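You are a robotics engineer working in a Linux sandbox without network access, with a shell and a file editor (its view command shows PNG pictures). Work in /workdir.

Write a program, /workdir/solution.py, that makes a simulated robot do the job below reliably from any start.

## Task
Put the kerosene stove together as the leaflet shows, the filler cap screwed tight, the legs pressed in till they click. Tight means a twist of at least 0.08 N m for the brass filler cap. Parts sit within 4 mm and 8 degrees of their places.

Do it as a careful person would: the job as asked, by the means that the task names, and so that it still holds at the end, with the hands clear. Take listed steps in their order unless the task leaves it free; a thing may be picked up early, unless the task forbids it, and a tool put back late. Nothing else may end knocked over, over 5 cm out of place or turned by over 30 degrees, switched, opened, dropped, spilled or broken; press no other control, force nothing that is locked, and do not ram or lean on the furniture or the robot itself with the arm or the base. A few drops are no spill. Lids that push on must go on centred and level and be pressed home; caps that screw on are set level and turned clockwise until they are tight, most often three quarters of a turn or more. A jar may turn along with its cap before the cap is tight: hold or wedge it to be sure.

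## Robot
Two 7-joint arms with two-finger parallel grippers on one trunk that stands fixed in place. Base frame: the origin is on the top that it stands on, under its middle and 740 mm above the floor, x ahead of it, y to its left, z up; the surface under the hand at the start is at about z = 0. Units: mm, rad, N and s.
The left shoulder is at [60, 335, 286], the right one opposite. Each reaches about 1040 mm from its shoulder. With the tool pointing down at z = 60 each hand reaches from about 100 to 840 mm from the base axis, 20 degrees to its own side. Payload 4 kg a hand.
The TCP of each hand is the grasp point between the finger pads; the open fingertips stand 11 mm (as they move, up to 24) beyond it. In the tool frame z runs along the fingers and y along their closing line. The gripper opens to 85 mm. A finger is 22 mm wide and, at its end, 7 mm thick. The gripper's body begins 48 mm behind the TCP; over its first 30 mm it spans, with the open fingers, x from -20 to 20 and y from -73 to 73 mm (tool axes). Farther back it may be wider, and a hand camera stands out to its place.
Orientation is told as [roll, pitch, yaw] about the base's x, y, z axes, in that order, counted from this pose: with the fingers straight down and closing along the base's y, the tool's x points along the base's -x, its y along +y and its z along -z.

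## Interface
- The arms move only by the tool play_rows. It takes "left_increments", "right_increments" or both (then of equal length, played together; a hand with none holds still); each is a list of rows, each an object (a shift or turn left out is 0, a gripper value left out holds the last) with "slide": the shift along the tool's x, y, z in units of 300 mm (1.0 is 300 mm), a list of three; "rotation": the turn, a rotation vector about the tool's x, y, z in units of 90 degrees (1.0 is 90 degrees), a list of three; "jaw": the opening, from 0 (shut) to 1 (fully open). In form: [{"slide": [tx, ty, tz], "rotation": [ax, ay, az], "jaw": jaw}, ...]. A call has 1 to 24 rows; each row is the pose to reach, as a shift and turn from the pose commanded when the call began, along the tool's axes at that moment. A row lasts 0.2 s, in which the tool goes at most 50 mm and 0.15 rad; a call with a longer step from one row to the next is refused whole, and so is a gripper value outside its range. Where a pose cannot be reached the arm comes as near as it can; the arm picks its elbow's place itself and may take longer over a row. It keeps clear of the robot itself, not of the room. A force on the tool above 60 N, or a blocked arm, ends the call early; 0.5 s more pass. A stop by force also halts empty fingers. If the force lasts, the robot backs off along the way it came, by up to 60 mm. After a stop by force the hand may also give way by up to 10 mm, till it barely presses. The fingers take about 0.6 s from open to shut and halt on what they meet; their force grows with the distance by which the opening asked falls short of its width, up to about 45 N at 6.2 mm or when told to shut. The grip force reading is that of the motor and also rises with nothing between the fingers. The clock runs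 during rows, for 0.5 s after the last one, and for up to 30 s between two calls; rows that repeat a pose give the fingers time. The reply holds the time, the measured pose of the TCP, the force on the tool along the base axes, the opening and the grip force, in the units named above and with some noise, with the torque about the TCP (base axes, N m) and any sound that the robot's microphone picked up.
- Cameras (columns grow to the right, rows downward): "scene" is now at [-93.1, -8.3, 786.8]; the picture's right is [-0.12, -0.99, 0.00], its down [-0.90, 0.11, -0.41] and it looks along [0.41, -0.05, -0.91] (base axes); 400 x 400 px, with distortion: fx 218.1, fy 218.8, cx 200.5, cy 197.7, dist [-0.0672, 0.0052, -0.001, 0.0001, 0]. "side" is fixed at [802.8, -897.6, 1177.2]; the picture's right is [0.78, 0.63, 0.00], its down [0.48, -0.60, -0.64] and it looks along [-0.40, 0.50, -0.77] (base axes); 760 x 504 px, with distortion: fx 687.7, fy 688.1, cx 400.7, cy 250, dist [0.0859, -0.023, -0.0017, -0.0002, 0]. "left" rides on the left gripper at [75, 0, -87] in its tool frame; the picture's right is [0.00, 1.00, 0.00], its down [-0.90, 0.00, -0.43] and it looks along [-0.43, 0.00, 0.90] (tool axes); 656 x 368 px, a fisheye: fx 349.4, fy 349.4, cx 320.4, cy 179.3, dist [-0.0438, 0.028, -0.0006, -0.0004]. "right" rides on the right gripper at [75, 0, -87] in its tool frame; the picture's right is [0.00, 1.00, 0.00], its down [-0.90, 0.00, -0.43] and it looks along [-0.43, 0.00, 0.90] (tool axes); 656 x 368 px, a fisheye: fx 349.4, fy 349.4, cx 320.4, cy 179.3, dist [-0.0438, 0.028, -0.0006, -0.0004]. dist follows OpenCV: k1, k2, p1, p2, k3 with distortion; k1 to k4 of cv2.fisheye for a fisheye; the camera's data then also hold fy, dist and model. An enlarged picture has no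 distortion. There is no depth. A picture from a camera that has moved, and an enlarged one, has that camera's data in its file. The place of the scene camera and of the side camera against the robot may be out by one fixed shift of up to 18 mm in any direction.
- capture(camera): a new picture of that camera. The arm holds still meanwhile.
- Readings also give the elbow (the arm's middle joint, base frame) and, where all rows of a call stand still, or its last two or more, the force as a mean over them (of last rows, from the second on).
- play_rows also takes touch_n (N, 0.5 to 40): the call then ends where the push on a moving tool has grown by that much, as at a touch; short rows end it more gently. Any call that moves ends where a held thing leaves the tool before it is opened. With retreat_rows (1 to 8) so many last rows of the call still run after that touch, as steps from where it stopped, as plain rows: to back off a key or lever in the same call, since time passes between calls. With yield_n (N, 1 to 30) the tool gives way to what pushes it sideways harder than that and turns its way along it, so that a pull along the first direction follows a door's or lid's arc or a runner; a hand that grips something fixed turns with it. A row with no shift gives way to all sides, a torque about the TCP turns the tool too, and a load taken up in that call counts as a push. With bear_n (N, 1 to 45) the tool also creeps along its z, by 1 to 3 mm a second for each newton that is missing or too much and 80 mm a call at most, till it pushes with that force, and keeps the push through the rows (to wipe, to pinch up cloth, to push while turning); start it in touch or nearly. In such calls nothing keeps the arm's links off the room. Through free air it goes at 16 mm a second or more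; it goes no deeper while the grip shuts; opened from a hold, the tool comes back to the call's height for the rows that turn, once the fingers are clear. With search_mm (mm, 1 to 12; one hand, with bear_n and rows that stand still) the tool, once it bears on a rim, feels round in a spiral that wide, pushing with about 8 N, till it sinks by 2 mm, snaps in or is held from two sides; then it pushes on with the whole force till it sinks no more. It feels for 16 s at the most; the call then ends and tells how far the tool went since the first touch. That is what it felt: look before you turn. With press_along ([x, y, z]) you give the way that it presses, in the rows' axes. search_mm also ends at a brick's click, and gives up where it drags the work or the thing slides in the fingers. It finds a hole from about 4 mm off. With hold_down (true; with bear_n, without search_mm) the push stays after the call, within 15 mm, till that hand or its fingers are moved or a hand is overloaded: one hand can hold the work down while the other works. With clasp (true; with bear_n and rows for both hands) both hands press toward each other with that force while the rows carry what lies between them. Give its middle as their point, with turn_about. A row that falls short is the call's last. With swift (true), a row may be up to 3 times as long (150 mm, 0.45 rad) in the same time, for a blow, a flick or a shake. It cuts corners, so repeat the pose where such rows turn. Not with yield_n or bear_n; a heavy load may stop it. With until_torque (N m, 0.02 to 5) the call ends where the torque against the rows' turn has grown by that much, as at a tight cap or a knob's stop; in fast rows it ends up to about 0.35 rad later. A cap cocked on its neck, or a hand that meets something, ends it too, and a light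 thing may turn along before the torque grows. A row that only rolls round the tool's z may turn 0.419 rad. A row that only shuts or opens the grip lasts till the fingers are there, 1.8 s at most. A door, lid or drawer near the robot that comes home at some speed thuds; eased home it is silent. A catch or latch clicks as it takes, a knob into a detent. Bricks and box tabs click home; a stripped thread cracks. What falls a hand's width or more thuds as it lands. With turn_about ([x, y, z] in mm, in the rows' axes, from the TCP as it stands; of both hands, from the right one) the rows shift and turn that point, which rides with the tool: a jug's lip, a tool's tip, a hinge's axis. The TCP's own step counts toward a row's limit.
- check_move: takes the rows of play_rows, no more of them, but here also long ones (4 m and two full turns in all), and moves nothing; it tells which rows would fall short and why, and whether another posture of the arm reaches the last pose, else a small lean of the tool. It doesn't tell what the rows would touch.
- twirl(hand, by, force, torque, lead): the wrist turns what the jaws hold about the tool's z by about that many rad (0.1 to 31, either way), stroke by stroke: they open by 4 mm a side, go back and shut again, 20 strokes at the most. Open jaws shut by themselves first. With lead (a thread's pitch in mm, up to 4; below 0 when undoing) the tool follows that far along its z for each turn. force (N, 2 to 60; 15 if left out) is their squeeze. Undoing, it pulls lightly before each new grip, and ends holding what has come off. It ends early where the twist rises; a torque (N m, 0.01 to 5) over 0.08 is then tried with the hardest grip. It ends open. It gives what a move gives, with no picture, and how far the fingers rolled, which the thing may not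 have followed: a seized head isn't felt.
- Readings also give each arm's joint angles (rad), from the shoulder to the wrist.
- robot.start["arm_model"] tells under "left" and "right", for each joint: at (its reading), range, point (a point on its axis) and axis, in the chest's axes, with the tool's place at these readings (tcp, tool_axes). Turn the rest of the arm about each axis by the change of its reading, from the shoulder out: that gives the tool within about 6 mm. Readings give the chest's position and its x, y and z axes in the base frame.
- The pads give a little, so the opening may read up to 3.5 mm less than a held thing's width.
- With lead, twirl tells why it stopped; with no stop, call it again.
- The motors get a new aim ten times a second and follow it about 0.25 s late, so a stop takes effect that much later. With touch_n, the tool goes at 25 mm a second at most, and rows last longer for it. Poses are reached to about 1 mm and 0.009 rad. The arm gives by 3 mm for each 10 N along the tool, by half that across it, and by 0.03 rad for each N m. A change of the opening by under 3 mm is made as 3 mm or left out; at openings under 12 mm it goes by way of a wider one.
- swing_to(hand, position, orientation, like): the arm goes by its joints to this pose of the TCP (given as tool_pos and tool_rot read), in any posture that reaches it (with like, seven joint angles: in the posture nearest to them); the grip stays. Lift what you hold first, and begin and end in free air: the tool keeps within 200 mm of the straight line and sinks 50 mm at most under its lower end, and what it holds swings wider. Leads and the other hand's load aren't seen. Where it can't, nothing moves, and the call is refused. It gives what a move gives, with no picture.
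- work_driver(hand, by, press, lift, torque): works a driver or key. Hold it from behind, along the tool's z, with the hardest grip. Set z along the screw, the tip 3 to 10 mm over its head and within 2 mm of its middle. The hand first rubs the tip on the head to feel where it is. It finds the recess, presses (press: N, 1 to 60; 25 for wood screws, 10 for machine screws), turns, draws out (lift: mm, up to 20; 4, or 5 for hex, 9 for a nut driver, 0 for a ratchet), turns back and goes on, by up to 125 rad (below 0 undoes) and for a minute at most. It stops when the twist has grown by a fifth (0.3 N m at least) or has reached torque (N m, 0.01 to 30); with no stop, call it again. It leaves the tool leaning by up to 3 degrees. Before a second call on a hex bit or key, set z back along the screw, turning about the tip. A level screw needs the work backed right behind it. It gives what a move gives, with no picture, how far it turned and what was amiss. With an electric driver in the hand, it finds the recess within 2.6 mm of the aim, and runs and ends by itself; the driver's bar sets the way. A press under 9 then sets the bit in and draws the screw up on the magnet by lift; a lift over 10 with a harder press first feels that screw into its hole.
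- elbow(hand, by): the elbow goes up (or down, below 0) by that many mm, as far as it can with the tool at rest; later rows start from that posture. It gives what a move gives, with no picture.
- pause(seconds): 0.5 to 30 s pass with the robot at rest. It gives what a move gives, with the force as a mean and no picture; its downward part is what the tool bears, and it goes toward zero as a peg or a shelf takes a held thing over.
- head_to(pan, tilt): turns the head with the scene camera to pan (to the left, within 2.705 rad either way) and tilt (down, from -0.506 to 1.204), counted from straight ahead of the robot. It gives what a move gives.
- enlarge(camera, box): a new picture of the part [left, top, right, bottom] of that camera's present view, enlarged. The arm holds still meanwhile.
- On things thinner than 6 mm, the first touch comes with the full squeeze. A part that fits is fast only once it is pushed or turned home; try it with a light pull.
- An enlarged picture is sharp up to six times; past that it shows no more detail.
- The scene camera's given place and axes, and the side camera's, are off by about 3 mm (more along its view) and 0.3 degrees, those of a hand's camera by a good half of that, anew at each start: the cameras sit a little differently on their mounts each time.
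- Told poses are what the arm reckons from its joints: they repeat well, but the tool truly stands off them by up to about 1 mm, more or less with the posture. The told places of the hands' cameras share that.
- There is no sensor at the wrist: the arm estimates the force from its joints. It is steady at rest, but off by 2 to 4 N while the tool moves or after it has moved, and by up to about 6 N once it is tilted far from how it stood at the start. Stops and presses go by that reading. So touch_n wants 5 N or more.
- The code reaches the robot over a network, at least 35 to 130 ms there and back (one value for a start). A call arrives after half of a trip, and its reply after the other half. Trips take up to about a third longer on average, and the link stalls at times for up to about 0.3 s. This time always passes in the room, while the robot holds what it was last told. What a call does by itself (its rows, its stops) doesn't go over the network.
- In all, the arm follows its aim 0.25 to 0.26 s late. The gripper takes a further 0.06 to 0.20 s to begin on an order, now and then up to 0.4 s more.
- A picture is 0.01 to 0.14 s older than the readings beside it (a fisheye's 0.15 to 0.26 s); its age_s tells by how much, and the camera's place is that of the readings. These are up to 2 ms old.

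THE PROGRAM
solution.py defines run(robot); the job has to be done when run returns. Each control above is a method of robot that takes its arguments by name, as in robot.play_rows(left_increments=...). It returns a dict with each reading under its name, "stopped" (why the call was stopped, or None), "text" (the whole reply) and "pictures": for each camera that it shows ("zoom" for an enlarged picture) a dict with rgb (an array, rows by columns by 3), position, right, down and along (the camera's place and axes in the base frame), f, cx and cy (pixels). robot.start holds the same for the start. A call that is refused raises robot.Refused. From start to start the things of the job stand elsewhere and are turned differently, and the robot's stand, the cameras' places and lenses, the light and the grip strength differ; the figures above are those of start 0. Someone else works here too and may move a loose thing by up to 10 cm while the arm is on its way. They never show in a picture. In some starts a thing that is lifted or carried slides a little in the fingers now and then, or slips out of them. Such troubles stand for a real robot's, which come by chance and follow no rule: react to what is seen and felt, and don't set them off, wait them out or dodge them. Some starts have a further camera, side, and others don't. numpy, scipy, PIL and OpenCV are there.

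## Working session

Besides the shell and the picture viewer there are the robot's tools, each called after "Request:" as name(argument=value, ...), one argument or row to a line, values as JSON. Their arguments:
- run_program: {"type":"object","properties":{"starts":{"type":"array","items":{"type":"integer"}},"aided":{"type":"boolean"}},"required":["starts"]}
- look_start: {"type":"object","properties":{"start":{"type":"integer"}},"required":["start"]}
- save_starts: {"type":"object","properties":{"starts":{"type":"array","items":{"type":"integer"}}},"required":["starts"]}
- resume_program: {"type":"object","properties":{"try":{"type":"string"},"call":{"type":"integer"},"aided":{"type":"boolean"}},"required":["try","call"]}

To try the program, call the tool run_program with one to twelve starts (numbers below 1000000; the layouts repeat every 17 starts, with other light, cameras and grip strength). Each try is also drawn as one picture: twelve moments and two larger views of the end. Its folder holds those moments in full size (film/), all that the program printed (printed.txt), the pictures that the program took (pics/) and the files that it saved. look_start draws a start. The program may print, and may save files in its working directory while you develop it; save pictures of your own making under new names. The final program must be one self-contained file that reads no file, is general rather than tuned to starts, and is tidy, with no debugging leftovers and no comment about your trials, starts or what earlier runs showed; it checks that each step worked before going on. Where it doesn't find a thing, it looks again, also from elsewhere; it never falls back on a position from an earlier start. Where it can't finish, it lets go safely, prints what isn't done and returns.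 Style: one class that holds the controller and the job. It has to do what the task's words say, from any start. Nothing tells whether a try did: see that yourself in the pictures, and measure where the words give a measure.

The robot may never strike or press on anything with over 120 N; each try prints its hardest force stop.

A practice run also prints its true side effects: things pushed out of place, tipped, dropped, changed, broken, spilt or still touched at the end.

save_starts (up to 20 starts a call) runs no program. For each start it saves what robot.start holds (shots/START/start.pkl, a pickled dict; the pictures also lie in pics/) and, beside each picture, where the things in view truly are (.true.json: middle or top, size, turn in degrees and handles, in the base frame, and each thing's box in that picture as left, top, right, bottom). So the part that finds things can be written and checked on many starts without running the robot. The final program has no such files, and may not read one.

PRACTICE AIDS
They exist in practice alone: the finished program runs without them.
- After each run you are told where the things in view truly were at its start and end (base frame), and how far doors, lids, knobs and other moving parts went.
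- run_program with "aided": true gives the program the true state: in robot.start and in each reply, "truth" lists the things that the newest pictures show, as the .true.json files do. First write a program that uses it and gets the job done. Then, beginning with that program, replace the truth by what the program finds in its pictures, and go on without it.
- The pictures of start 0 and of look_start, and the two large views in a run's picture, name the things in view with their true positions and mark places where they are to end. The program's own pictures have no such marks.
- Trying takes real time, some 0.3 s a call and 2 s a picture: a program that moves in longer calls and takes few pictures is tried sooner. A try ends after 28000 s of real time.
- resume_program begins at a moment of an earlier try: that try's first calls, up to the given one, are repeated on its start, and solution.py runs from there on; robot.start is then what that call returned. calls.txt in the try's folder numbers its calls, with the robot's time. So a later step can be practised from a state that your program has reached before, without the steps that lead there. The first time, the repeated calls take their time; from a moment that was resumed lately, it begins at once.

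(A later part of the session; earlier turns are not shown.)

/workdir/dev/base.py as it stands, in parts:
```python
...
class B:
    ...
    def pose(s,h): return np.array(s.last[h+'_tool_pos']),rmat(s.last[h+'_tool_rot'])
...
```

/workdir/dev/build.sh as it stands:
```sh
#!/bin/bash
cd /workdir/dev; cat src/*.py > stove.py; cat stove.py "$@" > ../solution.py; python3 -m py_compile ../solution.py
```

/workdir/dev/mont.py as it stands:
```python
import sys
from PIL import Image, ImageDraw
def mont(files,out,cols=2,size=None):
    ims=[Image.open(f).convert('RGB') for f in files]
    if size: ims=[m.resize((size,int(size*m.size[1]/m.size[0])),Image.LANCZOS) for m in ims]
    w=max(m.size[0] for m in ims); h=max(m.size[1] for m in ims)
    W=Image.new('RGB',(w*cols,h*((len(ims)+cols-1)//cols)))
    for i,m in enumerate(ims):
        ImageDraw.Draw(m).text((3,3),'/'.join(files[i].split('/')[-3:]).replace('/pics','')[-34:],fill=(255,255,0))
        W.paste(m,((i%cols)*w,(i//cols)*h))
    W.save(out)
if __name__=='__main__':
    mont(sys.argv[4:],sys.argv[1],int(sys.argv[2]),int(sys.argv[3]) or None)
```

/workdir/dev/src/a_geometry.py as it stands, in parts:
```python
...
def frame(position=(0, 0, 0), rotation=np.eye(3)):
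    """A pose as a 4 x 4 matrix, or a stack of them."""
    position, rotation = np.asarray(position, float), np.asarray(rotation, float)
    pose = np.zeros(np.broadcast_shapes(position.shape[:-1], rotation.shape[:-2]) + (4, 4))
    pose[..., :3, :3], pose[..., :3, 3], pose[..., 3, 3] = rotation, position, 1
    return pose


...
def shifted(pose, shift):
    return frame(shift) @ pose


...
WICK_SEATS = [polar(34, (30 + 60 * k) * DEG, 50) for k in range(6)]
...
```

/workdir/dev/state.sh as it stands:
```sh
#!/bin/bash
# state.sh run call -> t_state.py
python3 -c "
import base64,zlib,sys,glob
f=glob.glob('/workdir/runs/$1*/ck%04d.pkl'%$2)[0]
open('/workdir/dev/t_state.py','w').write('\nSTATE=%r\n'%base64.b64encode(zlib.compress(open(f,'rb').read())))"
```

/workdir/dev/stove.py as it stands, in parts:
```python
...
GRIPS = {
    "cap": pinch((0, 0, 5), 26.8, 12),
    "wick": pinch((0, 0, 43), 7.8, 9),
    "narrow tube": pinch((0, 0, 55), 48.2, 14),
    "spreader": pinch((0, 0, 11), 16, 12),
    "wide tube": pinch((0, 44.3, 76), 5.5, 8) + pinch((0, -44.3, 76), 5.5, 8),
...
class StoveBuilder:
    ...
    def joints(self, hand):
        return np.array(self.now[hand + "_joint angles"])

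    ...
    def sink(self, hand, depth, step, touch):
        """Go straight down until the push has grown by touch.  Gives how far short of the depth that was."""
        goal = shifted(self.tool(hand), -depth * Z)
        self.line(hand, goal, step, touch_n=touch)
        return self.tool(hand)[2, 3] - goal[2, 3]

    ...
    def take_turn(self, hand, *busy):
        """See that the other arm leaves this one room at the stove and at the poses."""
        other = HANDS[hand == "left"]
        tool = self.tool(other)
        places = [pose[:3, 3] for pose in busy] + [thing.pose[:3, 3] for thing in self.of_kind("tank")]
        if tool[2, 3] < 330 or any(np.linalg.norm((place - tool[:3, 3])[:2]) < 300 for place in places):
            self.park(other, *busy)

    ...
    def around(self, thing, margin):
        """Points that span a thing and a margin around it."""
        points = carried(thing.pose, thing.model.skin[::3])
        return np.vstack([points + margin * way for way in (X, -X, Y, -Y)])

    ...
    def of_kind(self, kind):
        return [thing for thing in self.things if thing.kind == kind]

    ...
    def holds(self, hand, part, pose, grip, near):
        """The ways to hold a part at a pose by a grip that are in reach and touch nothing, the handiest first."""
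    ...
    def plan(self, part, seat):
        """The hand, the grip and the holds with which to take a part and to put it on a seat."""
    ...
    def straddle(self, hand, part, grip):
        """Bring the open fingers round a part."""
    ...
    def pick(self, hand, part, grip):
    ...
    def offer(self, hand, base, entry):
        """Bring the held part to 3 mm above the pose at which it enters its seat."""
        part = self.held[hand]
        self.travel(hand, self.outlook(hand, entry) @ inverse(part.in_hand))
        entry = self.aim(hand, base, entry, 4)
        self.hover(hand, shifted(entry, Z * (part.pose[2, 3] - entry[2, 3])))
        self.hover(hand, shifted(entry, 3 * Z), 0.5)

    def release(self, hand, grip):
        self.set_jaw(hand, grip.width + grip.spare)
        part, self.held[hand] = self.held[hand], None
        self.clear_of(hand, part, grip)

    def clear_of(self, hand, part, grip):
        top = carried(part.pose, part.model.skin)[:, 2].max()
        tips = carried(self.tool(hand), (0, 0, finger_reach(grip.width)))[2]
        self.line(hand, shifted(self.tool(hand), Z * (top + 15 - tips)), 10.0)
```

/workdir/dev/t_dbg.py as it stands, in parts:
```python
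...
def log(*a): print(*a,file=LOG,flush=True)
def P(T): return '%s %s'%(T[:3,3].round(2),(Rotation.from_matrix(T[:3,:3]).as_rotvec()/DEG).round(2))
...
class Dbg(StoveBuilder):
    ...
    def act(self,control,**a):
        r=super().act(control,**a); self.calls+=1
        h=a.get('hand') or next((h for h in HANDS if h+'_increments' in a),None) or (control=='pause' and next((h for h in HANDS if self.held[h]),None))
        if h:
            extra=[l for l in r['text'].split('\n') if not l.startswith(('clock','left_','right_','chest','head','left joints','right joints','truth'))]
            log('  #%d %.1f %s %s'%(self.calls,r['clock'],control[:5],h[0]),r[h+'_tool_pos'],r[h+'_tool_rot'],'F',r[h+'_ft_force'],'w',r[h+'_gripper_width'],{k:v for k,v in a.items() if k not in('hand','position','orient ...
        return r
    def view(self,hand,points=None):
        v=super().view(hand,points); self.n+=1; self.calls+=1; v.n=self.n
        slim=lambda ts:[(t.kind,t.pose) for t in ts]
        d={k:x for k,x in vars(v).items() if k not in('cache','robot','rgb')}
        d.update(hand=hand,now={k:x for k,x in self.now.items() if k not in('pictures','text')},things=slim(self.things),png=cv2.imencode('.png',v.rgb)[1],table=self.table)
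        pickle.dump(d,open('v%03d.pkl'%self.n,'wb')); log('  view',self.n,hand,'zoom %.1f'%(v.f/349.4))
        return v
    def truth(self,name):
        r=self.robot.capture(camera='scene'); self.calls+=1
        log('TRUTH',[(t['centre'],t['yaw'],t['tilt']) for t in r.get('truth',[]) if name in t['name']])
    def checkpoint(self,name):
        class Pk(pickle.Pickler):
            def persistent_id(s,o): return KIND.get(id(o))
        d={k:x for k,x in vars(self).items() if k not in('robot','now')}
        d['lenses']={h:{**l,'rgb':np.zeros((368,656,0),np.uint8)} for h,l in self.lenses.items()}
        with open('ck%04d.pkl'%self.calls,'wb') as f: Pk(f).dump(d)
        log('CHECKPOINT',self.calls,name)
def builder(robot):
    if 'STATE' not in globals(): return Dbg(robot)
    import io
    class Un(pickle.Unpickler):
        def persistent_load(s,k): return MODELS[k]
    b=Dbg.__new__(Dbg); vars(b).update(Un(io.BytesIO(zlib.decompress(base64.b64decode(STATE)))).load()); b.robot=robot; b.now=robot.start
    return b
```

```bash
cd /workdir/runs/014_start0; cut -c1-420 log.txt | sed 's/; the commanded pose now.*got//'
```

```text
PLAN cap right 3.886925148282071 0.2617993877991494
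  #52 91.8 swing l [241.7, 572.1, 392.3] [-0.007, -0.005, -0.387] F [-0.6, -0.3, 0.0] w 85.2  [-0.84, -0.026, 0.096, 1.611, -0.005, 1.562, -1.819] 
  #53 94.3 swing l [59.6, 595.7, 390.8] [0.004, 0.0, 0.786] F [0.3, -0.4, 0.2] w 85.2  [-1.496, -0.12, 0.066, 1.7, 0.01, 1.559, -2.367] 
  #54 95.8 play_ r [259.4, 13.1, 269.9] [-0.236, -0.267, -0.3] F [0.0, 0.5, 1.3] w 39.1   
  #55 99.0 swing r [267.9, 365.9, 132.6] [0.0, -0.26, 0.26] F [0.0, 0.3, 2.5] w 39.1  [1.367, 1.108, -0.04, 0.597, 0.279, 1.33, 1.965] 
  view 23 right zoom 2.8
  fit cap [23] s=0.56 at [272.44 364.     0.  ] moved [ 0.06 -3.19  0.  ] [0. 0. 0.]
  #58 101.5 play_ r [268.4, 363.0, 49.2] [0.0, -0.26, 0.258] F [0.3, 1.1, 1.6] w 39.1   
  view 24 right zoom 1.9
  fit cap [24] s=0.43 at [271.48 363.48   0.  ] moved [-0.96 -0.52  0.  ] [0. 0. 0.]
  #61 103.5 play_ r [267.0, 363.0, 49.3] [0.002, -0.26, 0.258] F [-0.1, 1.4, 2.3] w 39.1   
  #62 104.2 play_ r [267.2, 362.2, 49.4] [0.002, -0.26, 0.258] F [-0.2, 1.1, 2.4] w 39.1   
  #63 105.8 play_ r [267.4, 361.8, 29.6] [0.002, -0.26, 0.258] F [-0.2, -0.1, 3.6] w 39.1 {'touch_n': 9}  
  #64 107.0 play_ r [267.4, 361.7, 29.9] [0.002, -0.26, 0.258] F [-0.1, -0.2, 3.1] w 26.7   
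  #65 108.5 play_ r [267.2, 362.1, 75.1] [0.002, -0.26, 0.258] F [1.2, -0.1, 1.7] w 26.7   
  #66 110.1 play_ r [267.1, 362.1, 134.7] [0.002, -0.26, 0.258] F [0.8, 0.1, 0.6] w 26.7   
  #67 114.5 swing r [278.8, 171.7, 133.6] [-0.024, -0.045, -1.258] F [-0.3, 2.5, 1.2] w 26.7  [1.171, 0.75, 0.014, 1.319, 0.002, 1.122, 0.721] 
  #68 118.8 swing r [199.6, -43.6, 134.7] [0.004, -0.261, -2.885] F [-0.8, 1.9, 1.7] w 26.7  [0.97, 0.415, 0.023, 2.011, -0.215, 0.932, -0.546] 
  #69 119.6 play_ r [198.8, -43.8, 111.0] [0.004, -0.261, -2.885] F [0.2, 1.7, 1.1] w 26.7   
  #70 120.6 pause r [198.5, -43.7, 111.1] [0.004, -0.261, -2.885] F [0.2, 1.6, 1.1] w 26.7   
  view 25 right zoom 1.8
  fit cap [25] s=0.39 at [192.52 -45.94  81.72] moved [-1.73 -1.    0.52] [ 0.03 -0.06 -0.  ]
  fit tank [25] s=0.45 at [290.17 -43.42   0.04] moved [-0.25 -1.05  0.  ] [0. 0. 0.]
  #72 121.8 play_ r [210.4, -41.7, 110.6] [0.004, -0.261, -2.885] F [1.0, 1.6, 1.8] w 26.7   
  #73 122.5 play_ r [210.3, -40.6, 93.7] [0.003, -0.262, -2.883] F [0.0, 2.0, 0.0] w 26.7   
  #74 123.3 play_ r [209.9, -40.8, 93.3] [0.003, -0.262, -2.885] F [0.1, 3.0, 0.4] w 26.7   
  #75 124.0 play_ r [209.9, -40.8, 93.3] [0.003, -0.262, -2.885] F [0.1, 3.0, 0.5] w 26.7   
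  #76 124.8 play_ r [210.9, -41.0, 92.2] [0.003, -0.262, -2.885] F [1.1, 2.3, 1.6] w 26.7   
  #77 126.9 play_ r [211.4, -41.2, 86.4] [0.003, -0.262, -2.885] F [1.5, 3.1, 0.5] w 26.4 {'touch_n': 7}  stopped in row 8 (right hand): the force on the tool changed by as much as was asked
short 6.200000000000003 [205.39 -43.42  57.03] [  -0.06   -0.08 -165.07]
  #78 128.2 play_ r [210.9, -41.5, 86.2] [0.003, -0.262, -2.885] F [0.6, 3.1, -0.3] w 38.4   
  #79 129.4 play_ r [210.8, -41.7, 113.2] [0.003, -0.26, -2.885] F [-0.3, 0.8, -0.4] w 38.4   
TRUTH [([205.0, -43.0, 65.0], 95.0, 0)]
CHECKPOINT 80 cap on
  #81 130.6 play_ r [210.8, -41.7, 113.0] [0.003, -0.262, -2.885] F [-0.2, 0.7, -0.3] w 38.4   
  #82 132.0 swing r [204.4, -43.6, 139.2] [-0.002, -0.004, -2.623] F [-0.4, 0.9, 1.6] w 38.4  [1.11, 0.286, 0.016, 2.157, -0.01, 0.7, -0.569] 
  view 26 right zoom 2.3
  fit cap [26] s=0.63 at [205.01 -42.81  56.83] moved [0.13 0.9  0.  ] [0. 0. 0.]
  #85 134.2 play_ r [205.1, -42.7, 107.0] [0.0, -0.004, -2.622] F [1.0, 0.4, 2.9] w 38.4   
  view 27 right zoom 1.9
  fit cap [27] s=0.61 at [205.11 -42.88  56.83] moved [ 0.1  -0.07  0.  ] [0. 0. 0.]
  #88 137.1 play_ r [205.3, -43.0, 86.1] [0.0, -0.004, -2.622] F [1.1, 1.4, 3.3] w 38.4 {'touch_n': 9}  
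CHECKPOINT 88 cap straddled
  #89 146.3 twirl r [204.9, -43.2, 85.7] [-0.002, 0.0, 0.663] F [0.2, 2.8, 2.6] w 39.1 {'by': 3.0, 'force': 20, 'torque': 0.14, 'lead': 1.5}  fingers rolled: 3.002 | strokes: 2
  view 28 right zoom 1.7
TRUTH [([205.0, -43.0, 64.0], -77.0, 0)]
  #93 171.6 twirl r [205.0, -42.8, 85.1] [-0.003, 0.0, 0.794] F [0.3, 2.3, 0.0] w 39.1 {'by': 3.0, 'force': 20, 'torque': 0.14, 'lead': 1.5}  fingers rolled: 3.002 | strokes: 3
  view 29 right zoom 1.7
TRUTH [([205.0, -43.0, 62.0], 110.0, 0)]
  #97 196.9 twirl r [205.2, -42.5, 83.6] [-0.002, 0.001, 0.934] F [-0.1, -0.3, 1.1] w 39.1 {'by': 3.0, 'force': 20, 'torque': 0.14, 'lead': 1.5}  fingers rolled: 3.002 | strokes: 3
  view 30 right zoom 1.7
TRUTH [([205.0, -43.0, 61.0], -62.0, 0)]
  #101 199.5 play_ r [205.1, -42.4, 114.8] [0.0, 0.0, 0.934] F [-0.4, 0.6, 0.6] w 39.1   
CHECKPOINT 101 cap tight
PLAN wick right 8.65503216571246 0.0
  #102 204.4 play_ r [205.0, -42.6, 114.4] [-0.002, 0.001, 0.934] F [-0.3, 0.6, 0.6] w 17.1   
  #103 207.2 swing r [186.8, 94.3, 134.8] [0.002, 0.004, 1.81] F [-0.5, 1.2, 2.1] w 17.1  [1.293, 0.515, 0.023, 1.775, -0.014, 0.853, -2.595] 
  view 31 right zoom 2.6
  fit wick [31] s=0.63 at [185.84  91.62   4.  ] moved [-0.81 -2.75  0.  ] [0. 0. 0.]
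  #106 209.3 play_ r [185.6, 91.9, 94.5] [0.002, 0.002, 1.817] F [0.1, 0.6, 2.4] w 17.1   
  view 32 right zoom 2.2
  fit wick [32] s=0.66 at [185.7   91.59   4.  ] moved [-0.15 -0.03  0.  ] [0. 0. 0.]
  #109 212.3 play_ r [185.8, 91.7, 70.7] [0.002, 0.002, 1.817] F [-0.6, 1.0, 1.9] w 17.1 {'touch_n': 9}  
  #110 213.7 play_ r [185.7, 91.9, 72.0] [0.002, 0.002, 1.817] F [-0.2, 1.0, 1.6] w 8.1   
  #111 215.2 play_ r [185.5, 91.8, 116.4] [0.002, 0.002, 1.817] F [-0.3, 1.2, 0.1] w 8.1   
  #112 216.5 play_ r [185.9, 91.6, 176.7] [0.0, 0.002, 1.817] F [0.0, 2.1, 1.8] w 8.1   
  #113 218.3 swing r [320.6, -15.5, 176.6] [0.005, 0.004, 1.572] F [-0.1, 2.2, 3.2] w 8.1  [0.894, 0.387, 0.026, 1.829, -0.016, 0.932, -2.429] 
  #114 219.0 play_ r [319.3, -15.0, 166.2] [0.007, 0.005, 1.573] F [0.7, 0.6, 1.6] w 8.1   
  #115 220.1 pause r [319.6, -15.1, 165.6] [0.007, 0.004, 1.573] F [1.3, 0.8, 1.3] w 8.1   
  view 33 right zoom 2.3
  fit wick [33] s=0.62 at [319.23 -14.99  97.6 ] moved [ 0.1   0.54 -0.  ] [ 0.26 -0.54  0.  ]
  fit tank [33] s=0.52 at [290.05 -42.44   0.04] moved [-0.37 -0.07  0.  ] [0. 0. 0.]
  #117 221.2 play_ r [320.1, -25.1, 165.6] [0.007, 0.004, 1.573] F [0.0, 2.1, 2.3] w 8.1   
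  #118 222.0 play_ r [320.7, -25.7, 158.7] [0.007, 0.004, 1.573] F [-0.9, 2.2, 1.6] w 8.1   
  #119 222.7 play_ r [319.4, -25.5, 158.9] [0.005, 0.003, 1.574] F [-0.1, 2.1, 1.7] w 8.1   
CHECKPOINT 119 wick offered
  #120 225.1 play_ r [319.8, -25.3, 151.2] [0.007, 0.003, 1.572] F [1.1, 2.2, 2.5] w 8.1 {'touch_n': 7}  
short 0.29999999999998295 [319.43 -25.13  83.2 ] [-0.05 -0.36 89.89]
  #121 228.6 play_ r [319.7, -25.5, 121.4] [0.007, 0.003, 1.572] F [-0.7, 0.2, 1.7] w 8.1 {'touch_n': 7}  
short 0.20000000000001705 [319.33 -25.33  53.4 ] [-0.05 -0.36 89.89]
  #122 229.7 pause r [319.7, -25.6, 121.5] [0.007, 0.003, 1.572] F [-0.7, 0.1, 1.7] w 8.1   
  view 34 right zoom 1.9
  #124 231.1 play_ r [319.7, -25.6, 121.5] [0.007, 0.003, 1.572] F [-0.7, 0.2, 1.9] w 16.4   
  #125 232.3 play_ r [319.6, -25.6, 151.7] [0.005, 0.003, 1.574] F [-1.1, 1.3, 2.1] w 16.4   
  view 35 right zoom 2.2
TRUTH [([148.0, 173.0, 33.0], -91.0, 0), ([188.0, 173.0, 33.0], -91.0, 0), ([148.0, 133.0, 33.0], -91.0, 0), ([188.0, 133.0, 33.0], -91.0, 0), ([147.0, 93.0, 33.0], -91.0, 0), ([320.0, -25.0, 79.0], -102.0, 0)]
PLAN wick right 8.391276952476822 0.0
  #129 238.0 play_ r [319.4, -25.7, 151.3] [0.007, 0.003, 1.574] F [-1.1, 1.3, 2.0] w 16.4   
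  #130 238.8 play_ r [319.4, -25.6, 164.7] [0.005, 0.003, 1.574] F [0.2, 1.4, 1.2] w 16.4   
  #131 240.8 swing r [146.1, 95.1, 164.7] [0.0, 0.004, 2.077] F [-1.1, 0.6, 1.6] w 16.4  [1.375, 0.452, 0.007, 1.766, -0.002, 0.925, -2.431] 
  #132 241.6 play_ r [146.8, 95.3, 134.7] [0.002, 0.004, 2.075] F [-0.3, 0.2, 2.2] w 16.4   
  view 36 right zoom 2.6
  fit wick [36] s=0.61 at [145.58  92.81   4.  ] moved [-1.08 -2.31  0.  ] [0. 0. 0.]
  #135 243.8 play_ r [146.5, 93.1, 94.3] [0.002, 0.004, 2.077] F [1.1, -0.8, 1.4] w 16.4   
  view 37 right zoom 2.2
  fit wick [37] s=0.63 at [146.09  92.68   4.  ] moved [ 0.51 -0.13  0.  ] [0. 0. 0.]
  #138 246.7 play_ r [146.5, 92.7, 71.5] [0.0, 0.002, 2.077] F [-1.0, 0.7, 0.4] w 16.4 {'touch_n': 9}  
  #139 247.9 play_ r [146.5, 92.6, 71.0] [0.002, 0.002, 2.077] F [-0.9, 1.0, 0.7] w 8.1   
  #140 249.4 play_ r [146.7, 92.8, 116.1] [0.0, 0.002, 2.077] F [1.0, 2.3, 2.7] w 8.1   
  #141 250.5 play_ r [146.5, 92.7, 146.7] [0.0, 0.002, 2.077] F [1.2, 1.9, 2.1] w 8.1   
  #142 252.4 swing r [286.3, -0.5, 164.8] [0.007, 0.003, 2.096] F [-1.3, 2.0, 1.1] w 8.1  [0.983, 0.389, 0.023, 1.873, -0.009, 0.887, -2.002] 
  #143 253.5 pause r [286.2, -0.0, 164.5] [0.005, 0.005, 2.096] F [-0.9, 1.9, 1.1] w 8.1   
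  view 38 right zoom 2.2
  fit wick [38] s=0.58 at [285.33  -0.06  97.5 ] moved [-0.54  0.05  0.  ] [ 0.21 -0.11  0.  ]
  fit tank [38] s=0.49 at [289.82 -43.     0.04] moved [-0.6  -0.63  0.  ] [0. 0. 0.]
  #145 254.7 play_ r [291.0, -9.0, 164.5] [0.005, 0.003, 2.096] F [-1.7, 1.6, 1.5] w 8.1   
  #146 255.4 play_ r [289.8, -8.9, 157.9] [0.007, 0.005, 2.096] F [1.2, 0.9, 3.0] w 8.1   
  #147 256.2 play_ r [291.3, -8.9, 158.4] [0.005, 0.004, 2.096] F [1.2, 1.0, 1.9] w 8.1   
CHECKPOINT 147 wick offered
  #148 258.3 play_ r [291.4, -8.8, 150.9] [0.005, 0.005, 2.096] F [0.5, 1.6, 2.3] w 8.1 {'touch_n': 7}  
short 0.5 [290.53  -8.86  83.9 ] [ -0.07  -0.01 120.02]
  #149 261.9 play_ r [291.5, -9.1, 119.8] [0.007, 0.005, 2.096] F [-0.9, 1.1, 2.4] w 8.1 {'touch_n': 7}  
short -1.1000000000000085 [290.52  -9.22  52.8 ] [  0.     0.11 120.02]
  #150 262.9 pause r [291.5, -9.0, 120.2] [0.005, 0.004, 2.096] F [-1.0, 1.1, 2.4] w 8.1   
  view 39 right zoom 1.9
  #152 264.2 play_ r [291.5, -9.0, 120.1] [0.005, 0.004, 2.096] F [-0.9, 1.0, 2.6] w 16.4   
  #153 265.5 play_ r [291.3, -8.8, 151.2] [0.005, 0.004, 2.096] F [1.7, 0.2, 2.2] w 16.4   
  view 40 right zoom 2.3
TRUTH [([148.0, 173.0, 33.0], -91.0, 0), ([188.0, 173.0, 33.0], -91.0, 0), ([148.0, 133.0, 33.0], -91.0, 0), ([188.0, 133.0, 33.0], -91.0, 0), ([292.0, -9.0, 79.0], -94.0, 0), ([320.0, -25.0, 79.0], -102.0, 0)]
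```

```bash
cd /workdir/dev; ./state.sh 014 101; cat > t_b.py <<'E'
def run(robot):
    b=builder(robot)
    def loose(kind): return [w for w in b.of_kind(kind) if not w.fitted][0]
    def carry(part,base,seat,depth):
        t=time.process_time(); plan=b.plan(part,seat); h=plan.hand; log('PLAN',part.kind,h,plan.cost,plan.grip.lean,time.process_time()-t)
        part.pose=plan.take.pose; b.take_turn(h,plan.take.tool,plan.put.tool)
        b.pick(h,part,plan.grip); b.offer(h,base,shifted(plan.put.pose,depth*Z)); return plan,h
    def put(kind,base,seat,depth,name):
        part=loose(kind); plan,h=carry(part,base,base.pose@seat,depth); b.checkpoint(kind+' offered')
        log('short',b.sink(h,3+min(depth,7),1.0,7),P(part.pose))
        log('short',b.sink(h,part.pose[2,3]-plan.put.pose[2,3]+3,2.0,7),P(part.pose))
        if kind=='leg':
            b.checkpoint('leg in')
            for f in (15,30): log('short',b.sink(h,16,1.0,f),P(part.pose))
        b.release(h,plan.grip); part.fitted=True; b.view(h,b.around(part,30)); b.truth(name); b.checkpoint(kind+' done'); return part
    try:
        part=b.of_kind('cap')[0]; grip=GRIPS['cap'][0]; h='right'; part.pose=shifted(part.pose,-4*Z); part.fitted=True
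        hold=b.holds(h,part,part.pose,grip,b.joints(h))[0]; part.pose=hold.pose
        b.straddle(h,part,grip)
        b.act('twirl',hand=h,by=8.0,force=20,torque=0.14,lead=3.0); b.view(h,b.around(part,30)); b.truth('cap')
        b.clear_of(h,part,grip); b.checkpoint('cap tight')
        for k in range(6): put('wick',b.tank,frame(WICK_SEATS[k]),38,'wick')
        narrow=put('narrow tube',b.tank,frame(78*Z),8,'narrow')
        put('spreader',narrow,frame(74*Z),6,'spreader')
        put('wide tube',b.tank,frame(78*Z),8,'wide')
    except Exception: log(traceback.format_exc())
E
./build.sh t_dbg.py t_state.py t_b.py
```

```text
(no output)
```

Request:
resume_program(
  try="runs/014_start0",
  call=101,
  aided=true,
)

```text
start 0: the program ran to its end; ended at 151 s after 4 calls; force stops 0; side effects: none; picture: runs/015_start0/film.png
truly, at the start (base frame, mm): stiff wick middle [148.0, 173.0, 33.0], turned -91.0 degrees; stiff wick middle [188.0, 172.0, 33.0], turned -91.0 degrees; stiff wick middle [188.0, 132.0, 33.0], turned -91.0 degrees; stiff wick middle [187.0, 92.0, 33.0], turned -91.0 degrees; narrow flame tube middle [399.0, 149.0, 40.0], turned -95.0 degrees; brass flame spreader middle [428.0, 350.0, 13.0], turned 141.0 degrees; wide flame tube middle [505.0, 225.0, 44.0], turned 105.0 degrees; stove top ring middle [374.0, -316.0, 8.0], turned -90.0 degrees; iron pot rest middle [271.0, -462.0, 15.0], turned -62.0 degrees; iron pot rest middle [159.0, -487.0, 15.0], turned 105.0 degrees; iron pot rest middle [250.0, -524.0, 15.0], turned -170.0 degrees; brass filler cap middle [275.0, 365.0, 9.0], turned -80.0 degrees; stove leg middle [148.0, -157.0, 74.0], turned -117.0 degrees; stove leg middle [128.0, -197.0, 74.0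], turned -117.0 degrees; stove leg middle [107.0, -238.0, 74.0], turned -117.0 degrees; leaflet middle [618.0, -320.0, 133.0], turned -87.0 degrees
truly, at the end (base frame, mm): stiff wick middle [148.0, 173.0, 33.0], turned -91.0 degrees; stiff wick middle [188.0, 172.0, 33.0], turned -91.0 degrees; stiff wick middle [148.0, 133.0, 33.0], turned -91.0 degrees; stiff wick middle [188.0, 132.0, 33.0], turned -91.0 degrees; stiff wick middle [147.0, 93.0, 33.0], turned -91.0 degrees; stiff wick middle [187.0, 92.0, 33.0], turned -91.0 degrees; narrow flame tube middle [399.0, 149.0, 40.0], turned -95.0 degrees; brass flame spreader middle [428.0, 350.0, 13.0], turned 141.0 degrees; wide flame tube middle [505.0, 225.0, 44.0], turned 105.0 degrees; stove top ring middle [374.0, -316.0, 8.0], turned -90.0 degrees; iron pot rest middle [271.0, -462.0, 15.0], turned -62.0 degrees; iron pot rest middle [159.0, -487.0, 15.0], turned 105.0 degrees; iron pot rest middle [250.0, -524.0, 15.0], turned -170.0 degrees; brass filler cap middle [204.0, -138.0, 13.0], turned 130.0 degrees; stove leg middle [148.0, -157.0, 74.0], turned -117.0 degrees; stove leg middle [128.0, -197.0, 74.0], turned -117.0 degrees
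```

```bash
cd /workdir/runs/015_start0; cut -c1-380 log.txt | sed 's/; the commanded pose now.*got//' | grep -v -E '^  #[0-9]+ [0-9.]+ (play_|swing|pause).*\]? *$' ; grep -E 'twirl|stopped|sound|click' log.txt | cut -c1-400
```

```text
  view 31 right zoom 2.3
  fit cap [31] s=0.21 at [211.39 -44.77  52.83] moved [ 6.28 -1.89  0.  ] [0. 0. 0.]
Traceback (most recent call last):
  File "solution.py", line 1314, in run
    b.straddle(h,part,grip)
    ~~~~~~~~~~^^^^^^^^^^^^^
  File "solution.py", line 1168, in straddle
    self.sight(hand, part, 10)
    ~~~~~~~~~~^^^^^^^^^^^^^^^^
  File "solution.py", line 1159, in sight
    raise RuntimeError(f"the {thing.kind} is not where it was")
RuntimeError: the cap is not where it was
```

```bash
cd /workdir/runs/015_start0; sed -n '50,110p' calls.txt | tr '\n' ';'; echo; sed -n '50,101p' ../014_start0/calls.txt | tr '\n' ';'; cat printed.txt; ls . film
```

```text
50 84.2 s pause;51 84.3 s enlarge;52 91.8 s swing_to;53 94.3 s swing_to;54 95.8 s play_rows;55 99.0 s swing_to;56 100.0 s pause;57 100.1 s enlarge;58 101.5 s play_rows;59 102.6 s pause;60 102.6 s enlarge;61 103.5 s play_rows;62 104.2 s play_rows;63 105.8 s play_rows;64 107.0 s play_rows;65 108.5 s play_rows;66 110.1 s play_rows;67 114.5 s swing_to;68 118.8 s swing_to;69 119.6 s play_rows;70 120.6 s pause;71 120.7 s enlarge;72 121.8 s play_rows;73 122.5 s play_rows;74 123.3 s play_rows;75 124.0 s play_rows;76 124.8 s play_rows;77 126.3 s play_rows;78 127.5 s play_rows;79 128.7 s play_rows;80 128.7 s capture;81 129.9 s play_rows;82 131.3 s swing_to;83 132.3 s pause;84 132.4 s enlarge;85 133.4 s play_rows;86 134.5 s pause;87 134.6 s enlarge;88 136.4 s play_rows;89 138.8 s twirl;90 139.8 s pause;91 139.9 s enlarge;92 139.9 s capture;93 142.0 s twirl;94 143.1 s pause;95 143.1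 s enlarge;96 143.2 s capture;97 145.2 s twirl;98 146.3 s pause;99 146.3 s enlarge;100 146.4 s capture;101 147.8 s play_rows;102 149.4 s play_rows;103 150.4 s swing_to;104 151.4 s pause;105 151.5 s enlarge;
50 84.2 s pause;51 84.3 s enlarge;52 91.8 s swing_to;53 94.3 s swing_to;54 95.8 s play_rows;55 99.0 s swing_to;56 100.0 s pause;57 100.1 s enlarge;58 101.5 s play_rows;59 102.6 s pause;60 102.6 s enlarge;61 103.5 s play_rows;62 104.2 s play_rows;63 105.8 s play_rows;64 107.0 s play_rows;65 108.5 s play_rows;66 110.1 s play_rows;67 114.5 s swing_to;68 118.8 s swing_to;69 119.6 s play_rows;70 120.6 s pause;71 120.7 s enlarge;72 121.8 s play_rows;73 122.5 s play_rows;74 123.3 s play_rows;75 124.0 s play_rows;76 124.8 s play_rows;77 126.9 s play_rows;78 128.2 s play_rows;79 129.4 s play_rows;80 129.4 s capture;81 130.6 s play_rows;82 132.0 s swing_to;83 133.0 s pause;84 133.1 s enlarge;85 134.2 s play_rows;86 135.2 s pause;87 135.3 s enlarge;88 137.1 s play_rows;89 146.3 s twirl;90 147.3 s pause;91 147.4 s enlarge;92 147.5 s capture;93 171.6 s twirl;94 172.7 s pause;95 172.7 s enlarge;96 172.8 s capture;97 196.9 s twirl;98 198.0 s pause;99 198.1 s enlarge;100 198.1 s capture;101 199.5 s play_rows;.:
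calls.txt
film
film.png
log.txt
o031.jpg
pics
printed.txt
solution.py
v031.pkl

film:
00_84s.png
01_92s.png
02_99s.png
03_104s.png
04_110s.png
05_119s.png
06_119s.png
07_126s.png
08_133s.png
09_142s.png
10_150s.png
11_151s.png
```

View /workdir/runs/015_start0/film.png

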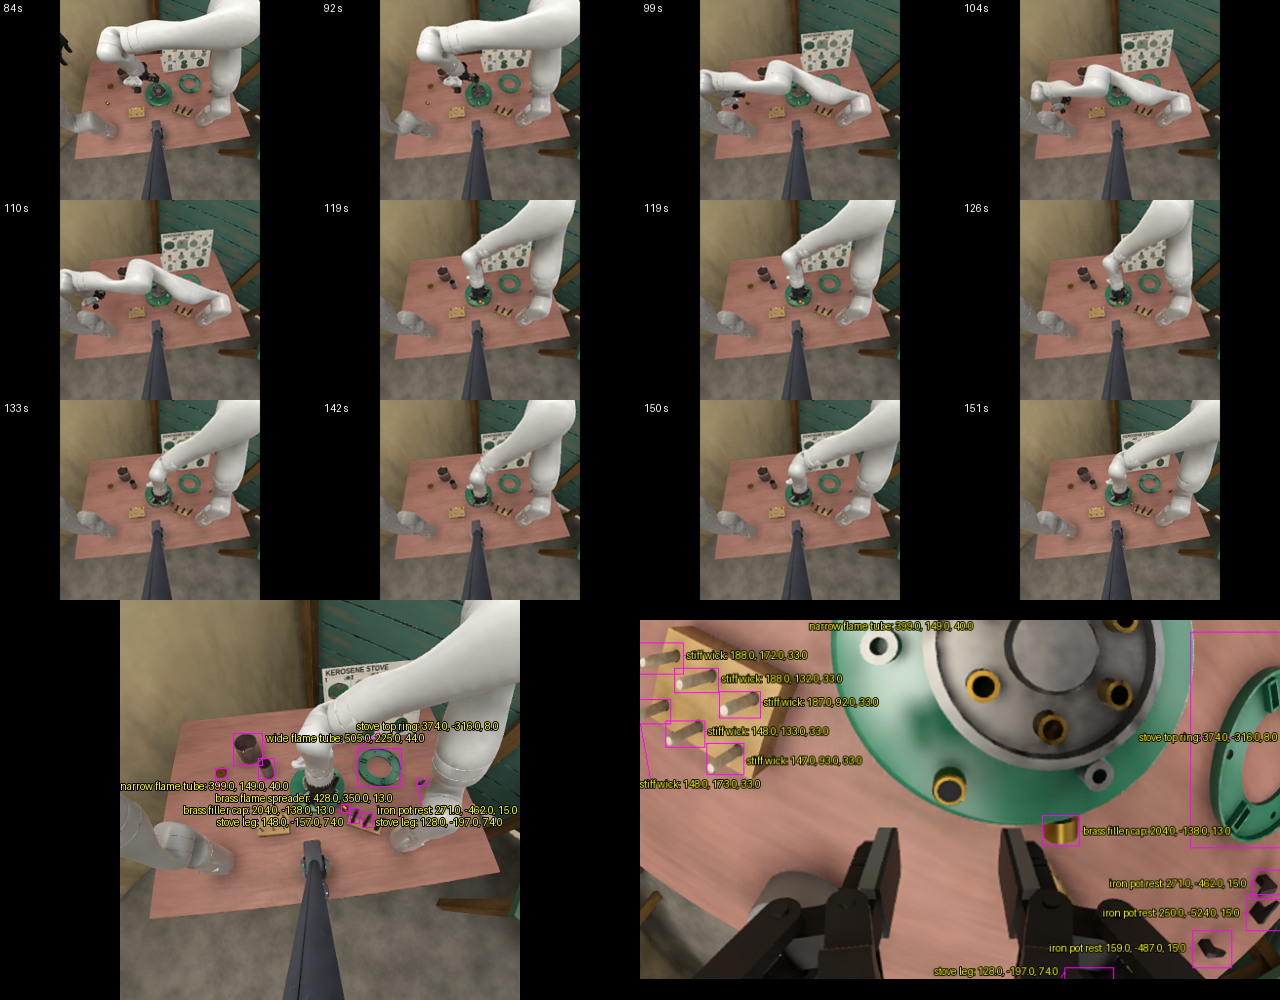

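```bash
cd /workdir/runs/014_start0; python3 /workdir/dev/mont.py /workdir/pics/m.png 3 560 o023.jpg o024.jpg o025.jpg o027.jpg o032.jpg o033.jpg
```

```text
(no output)
```

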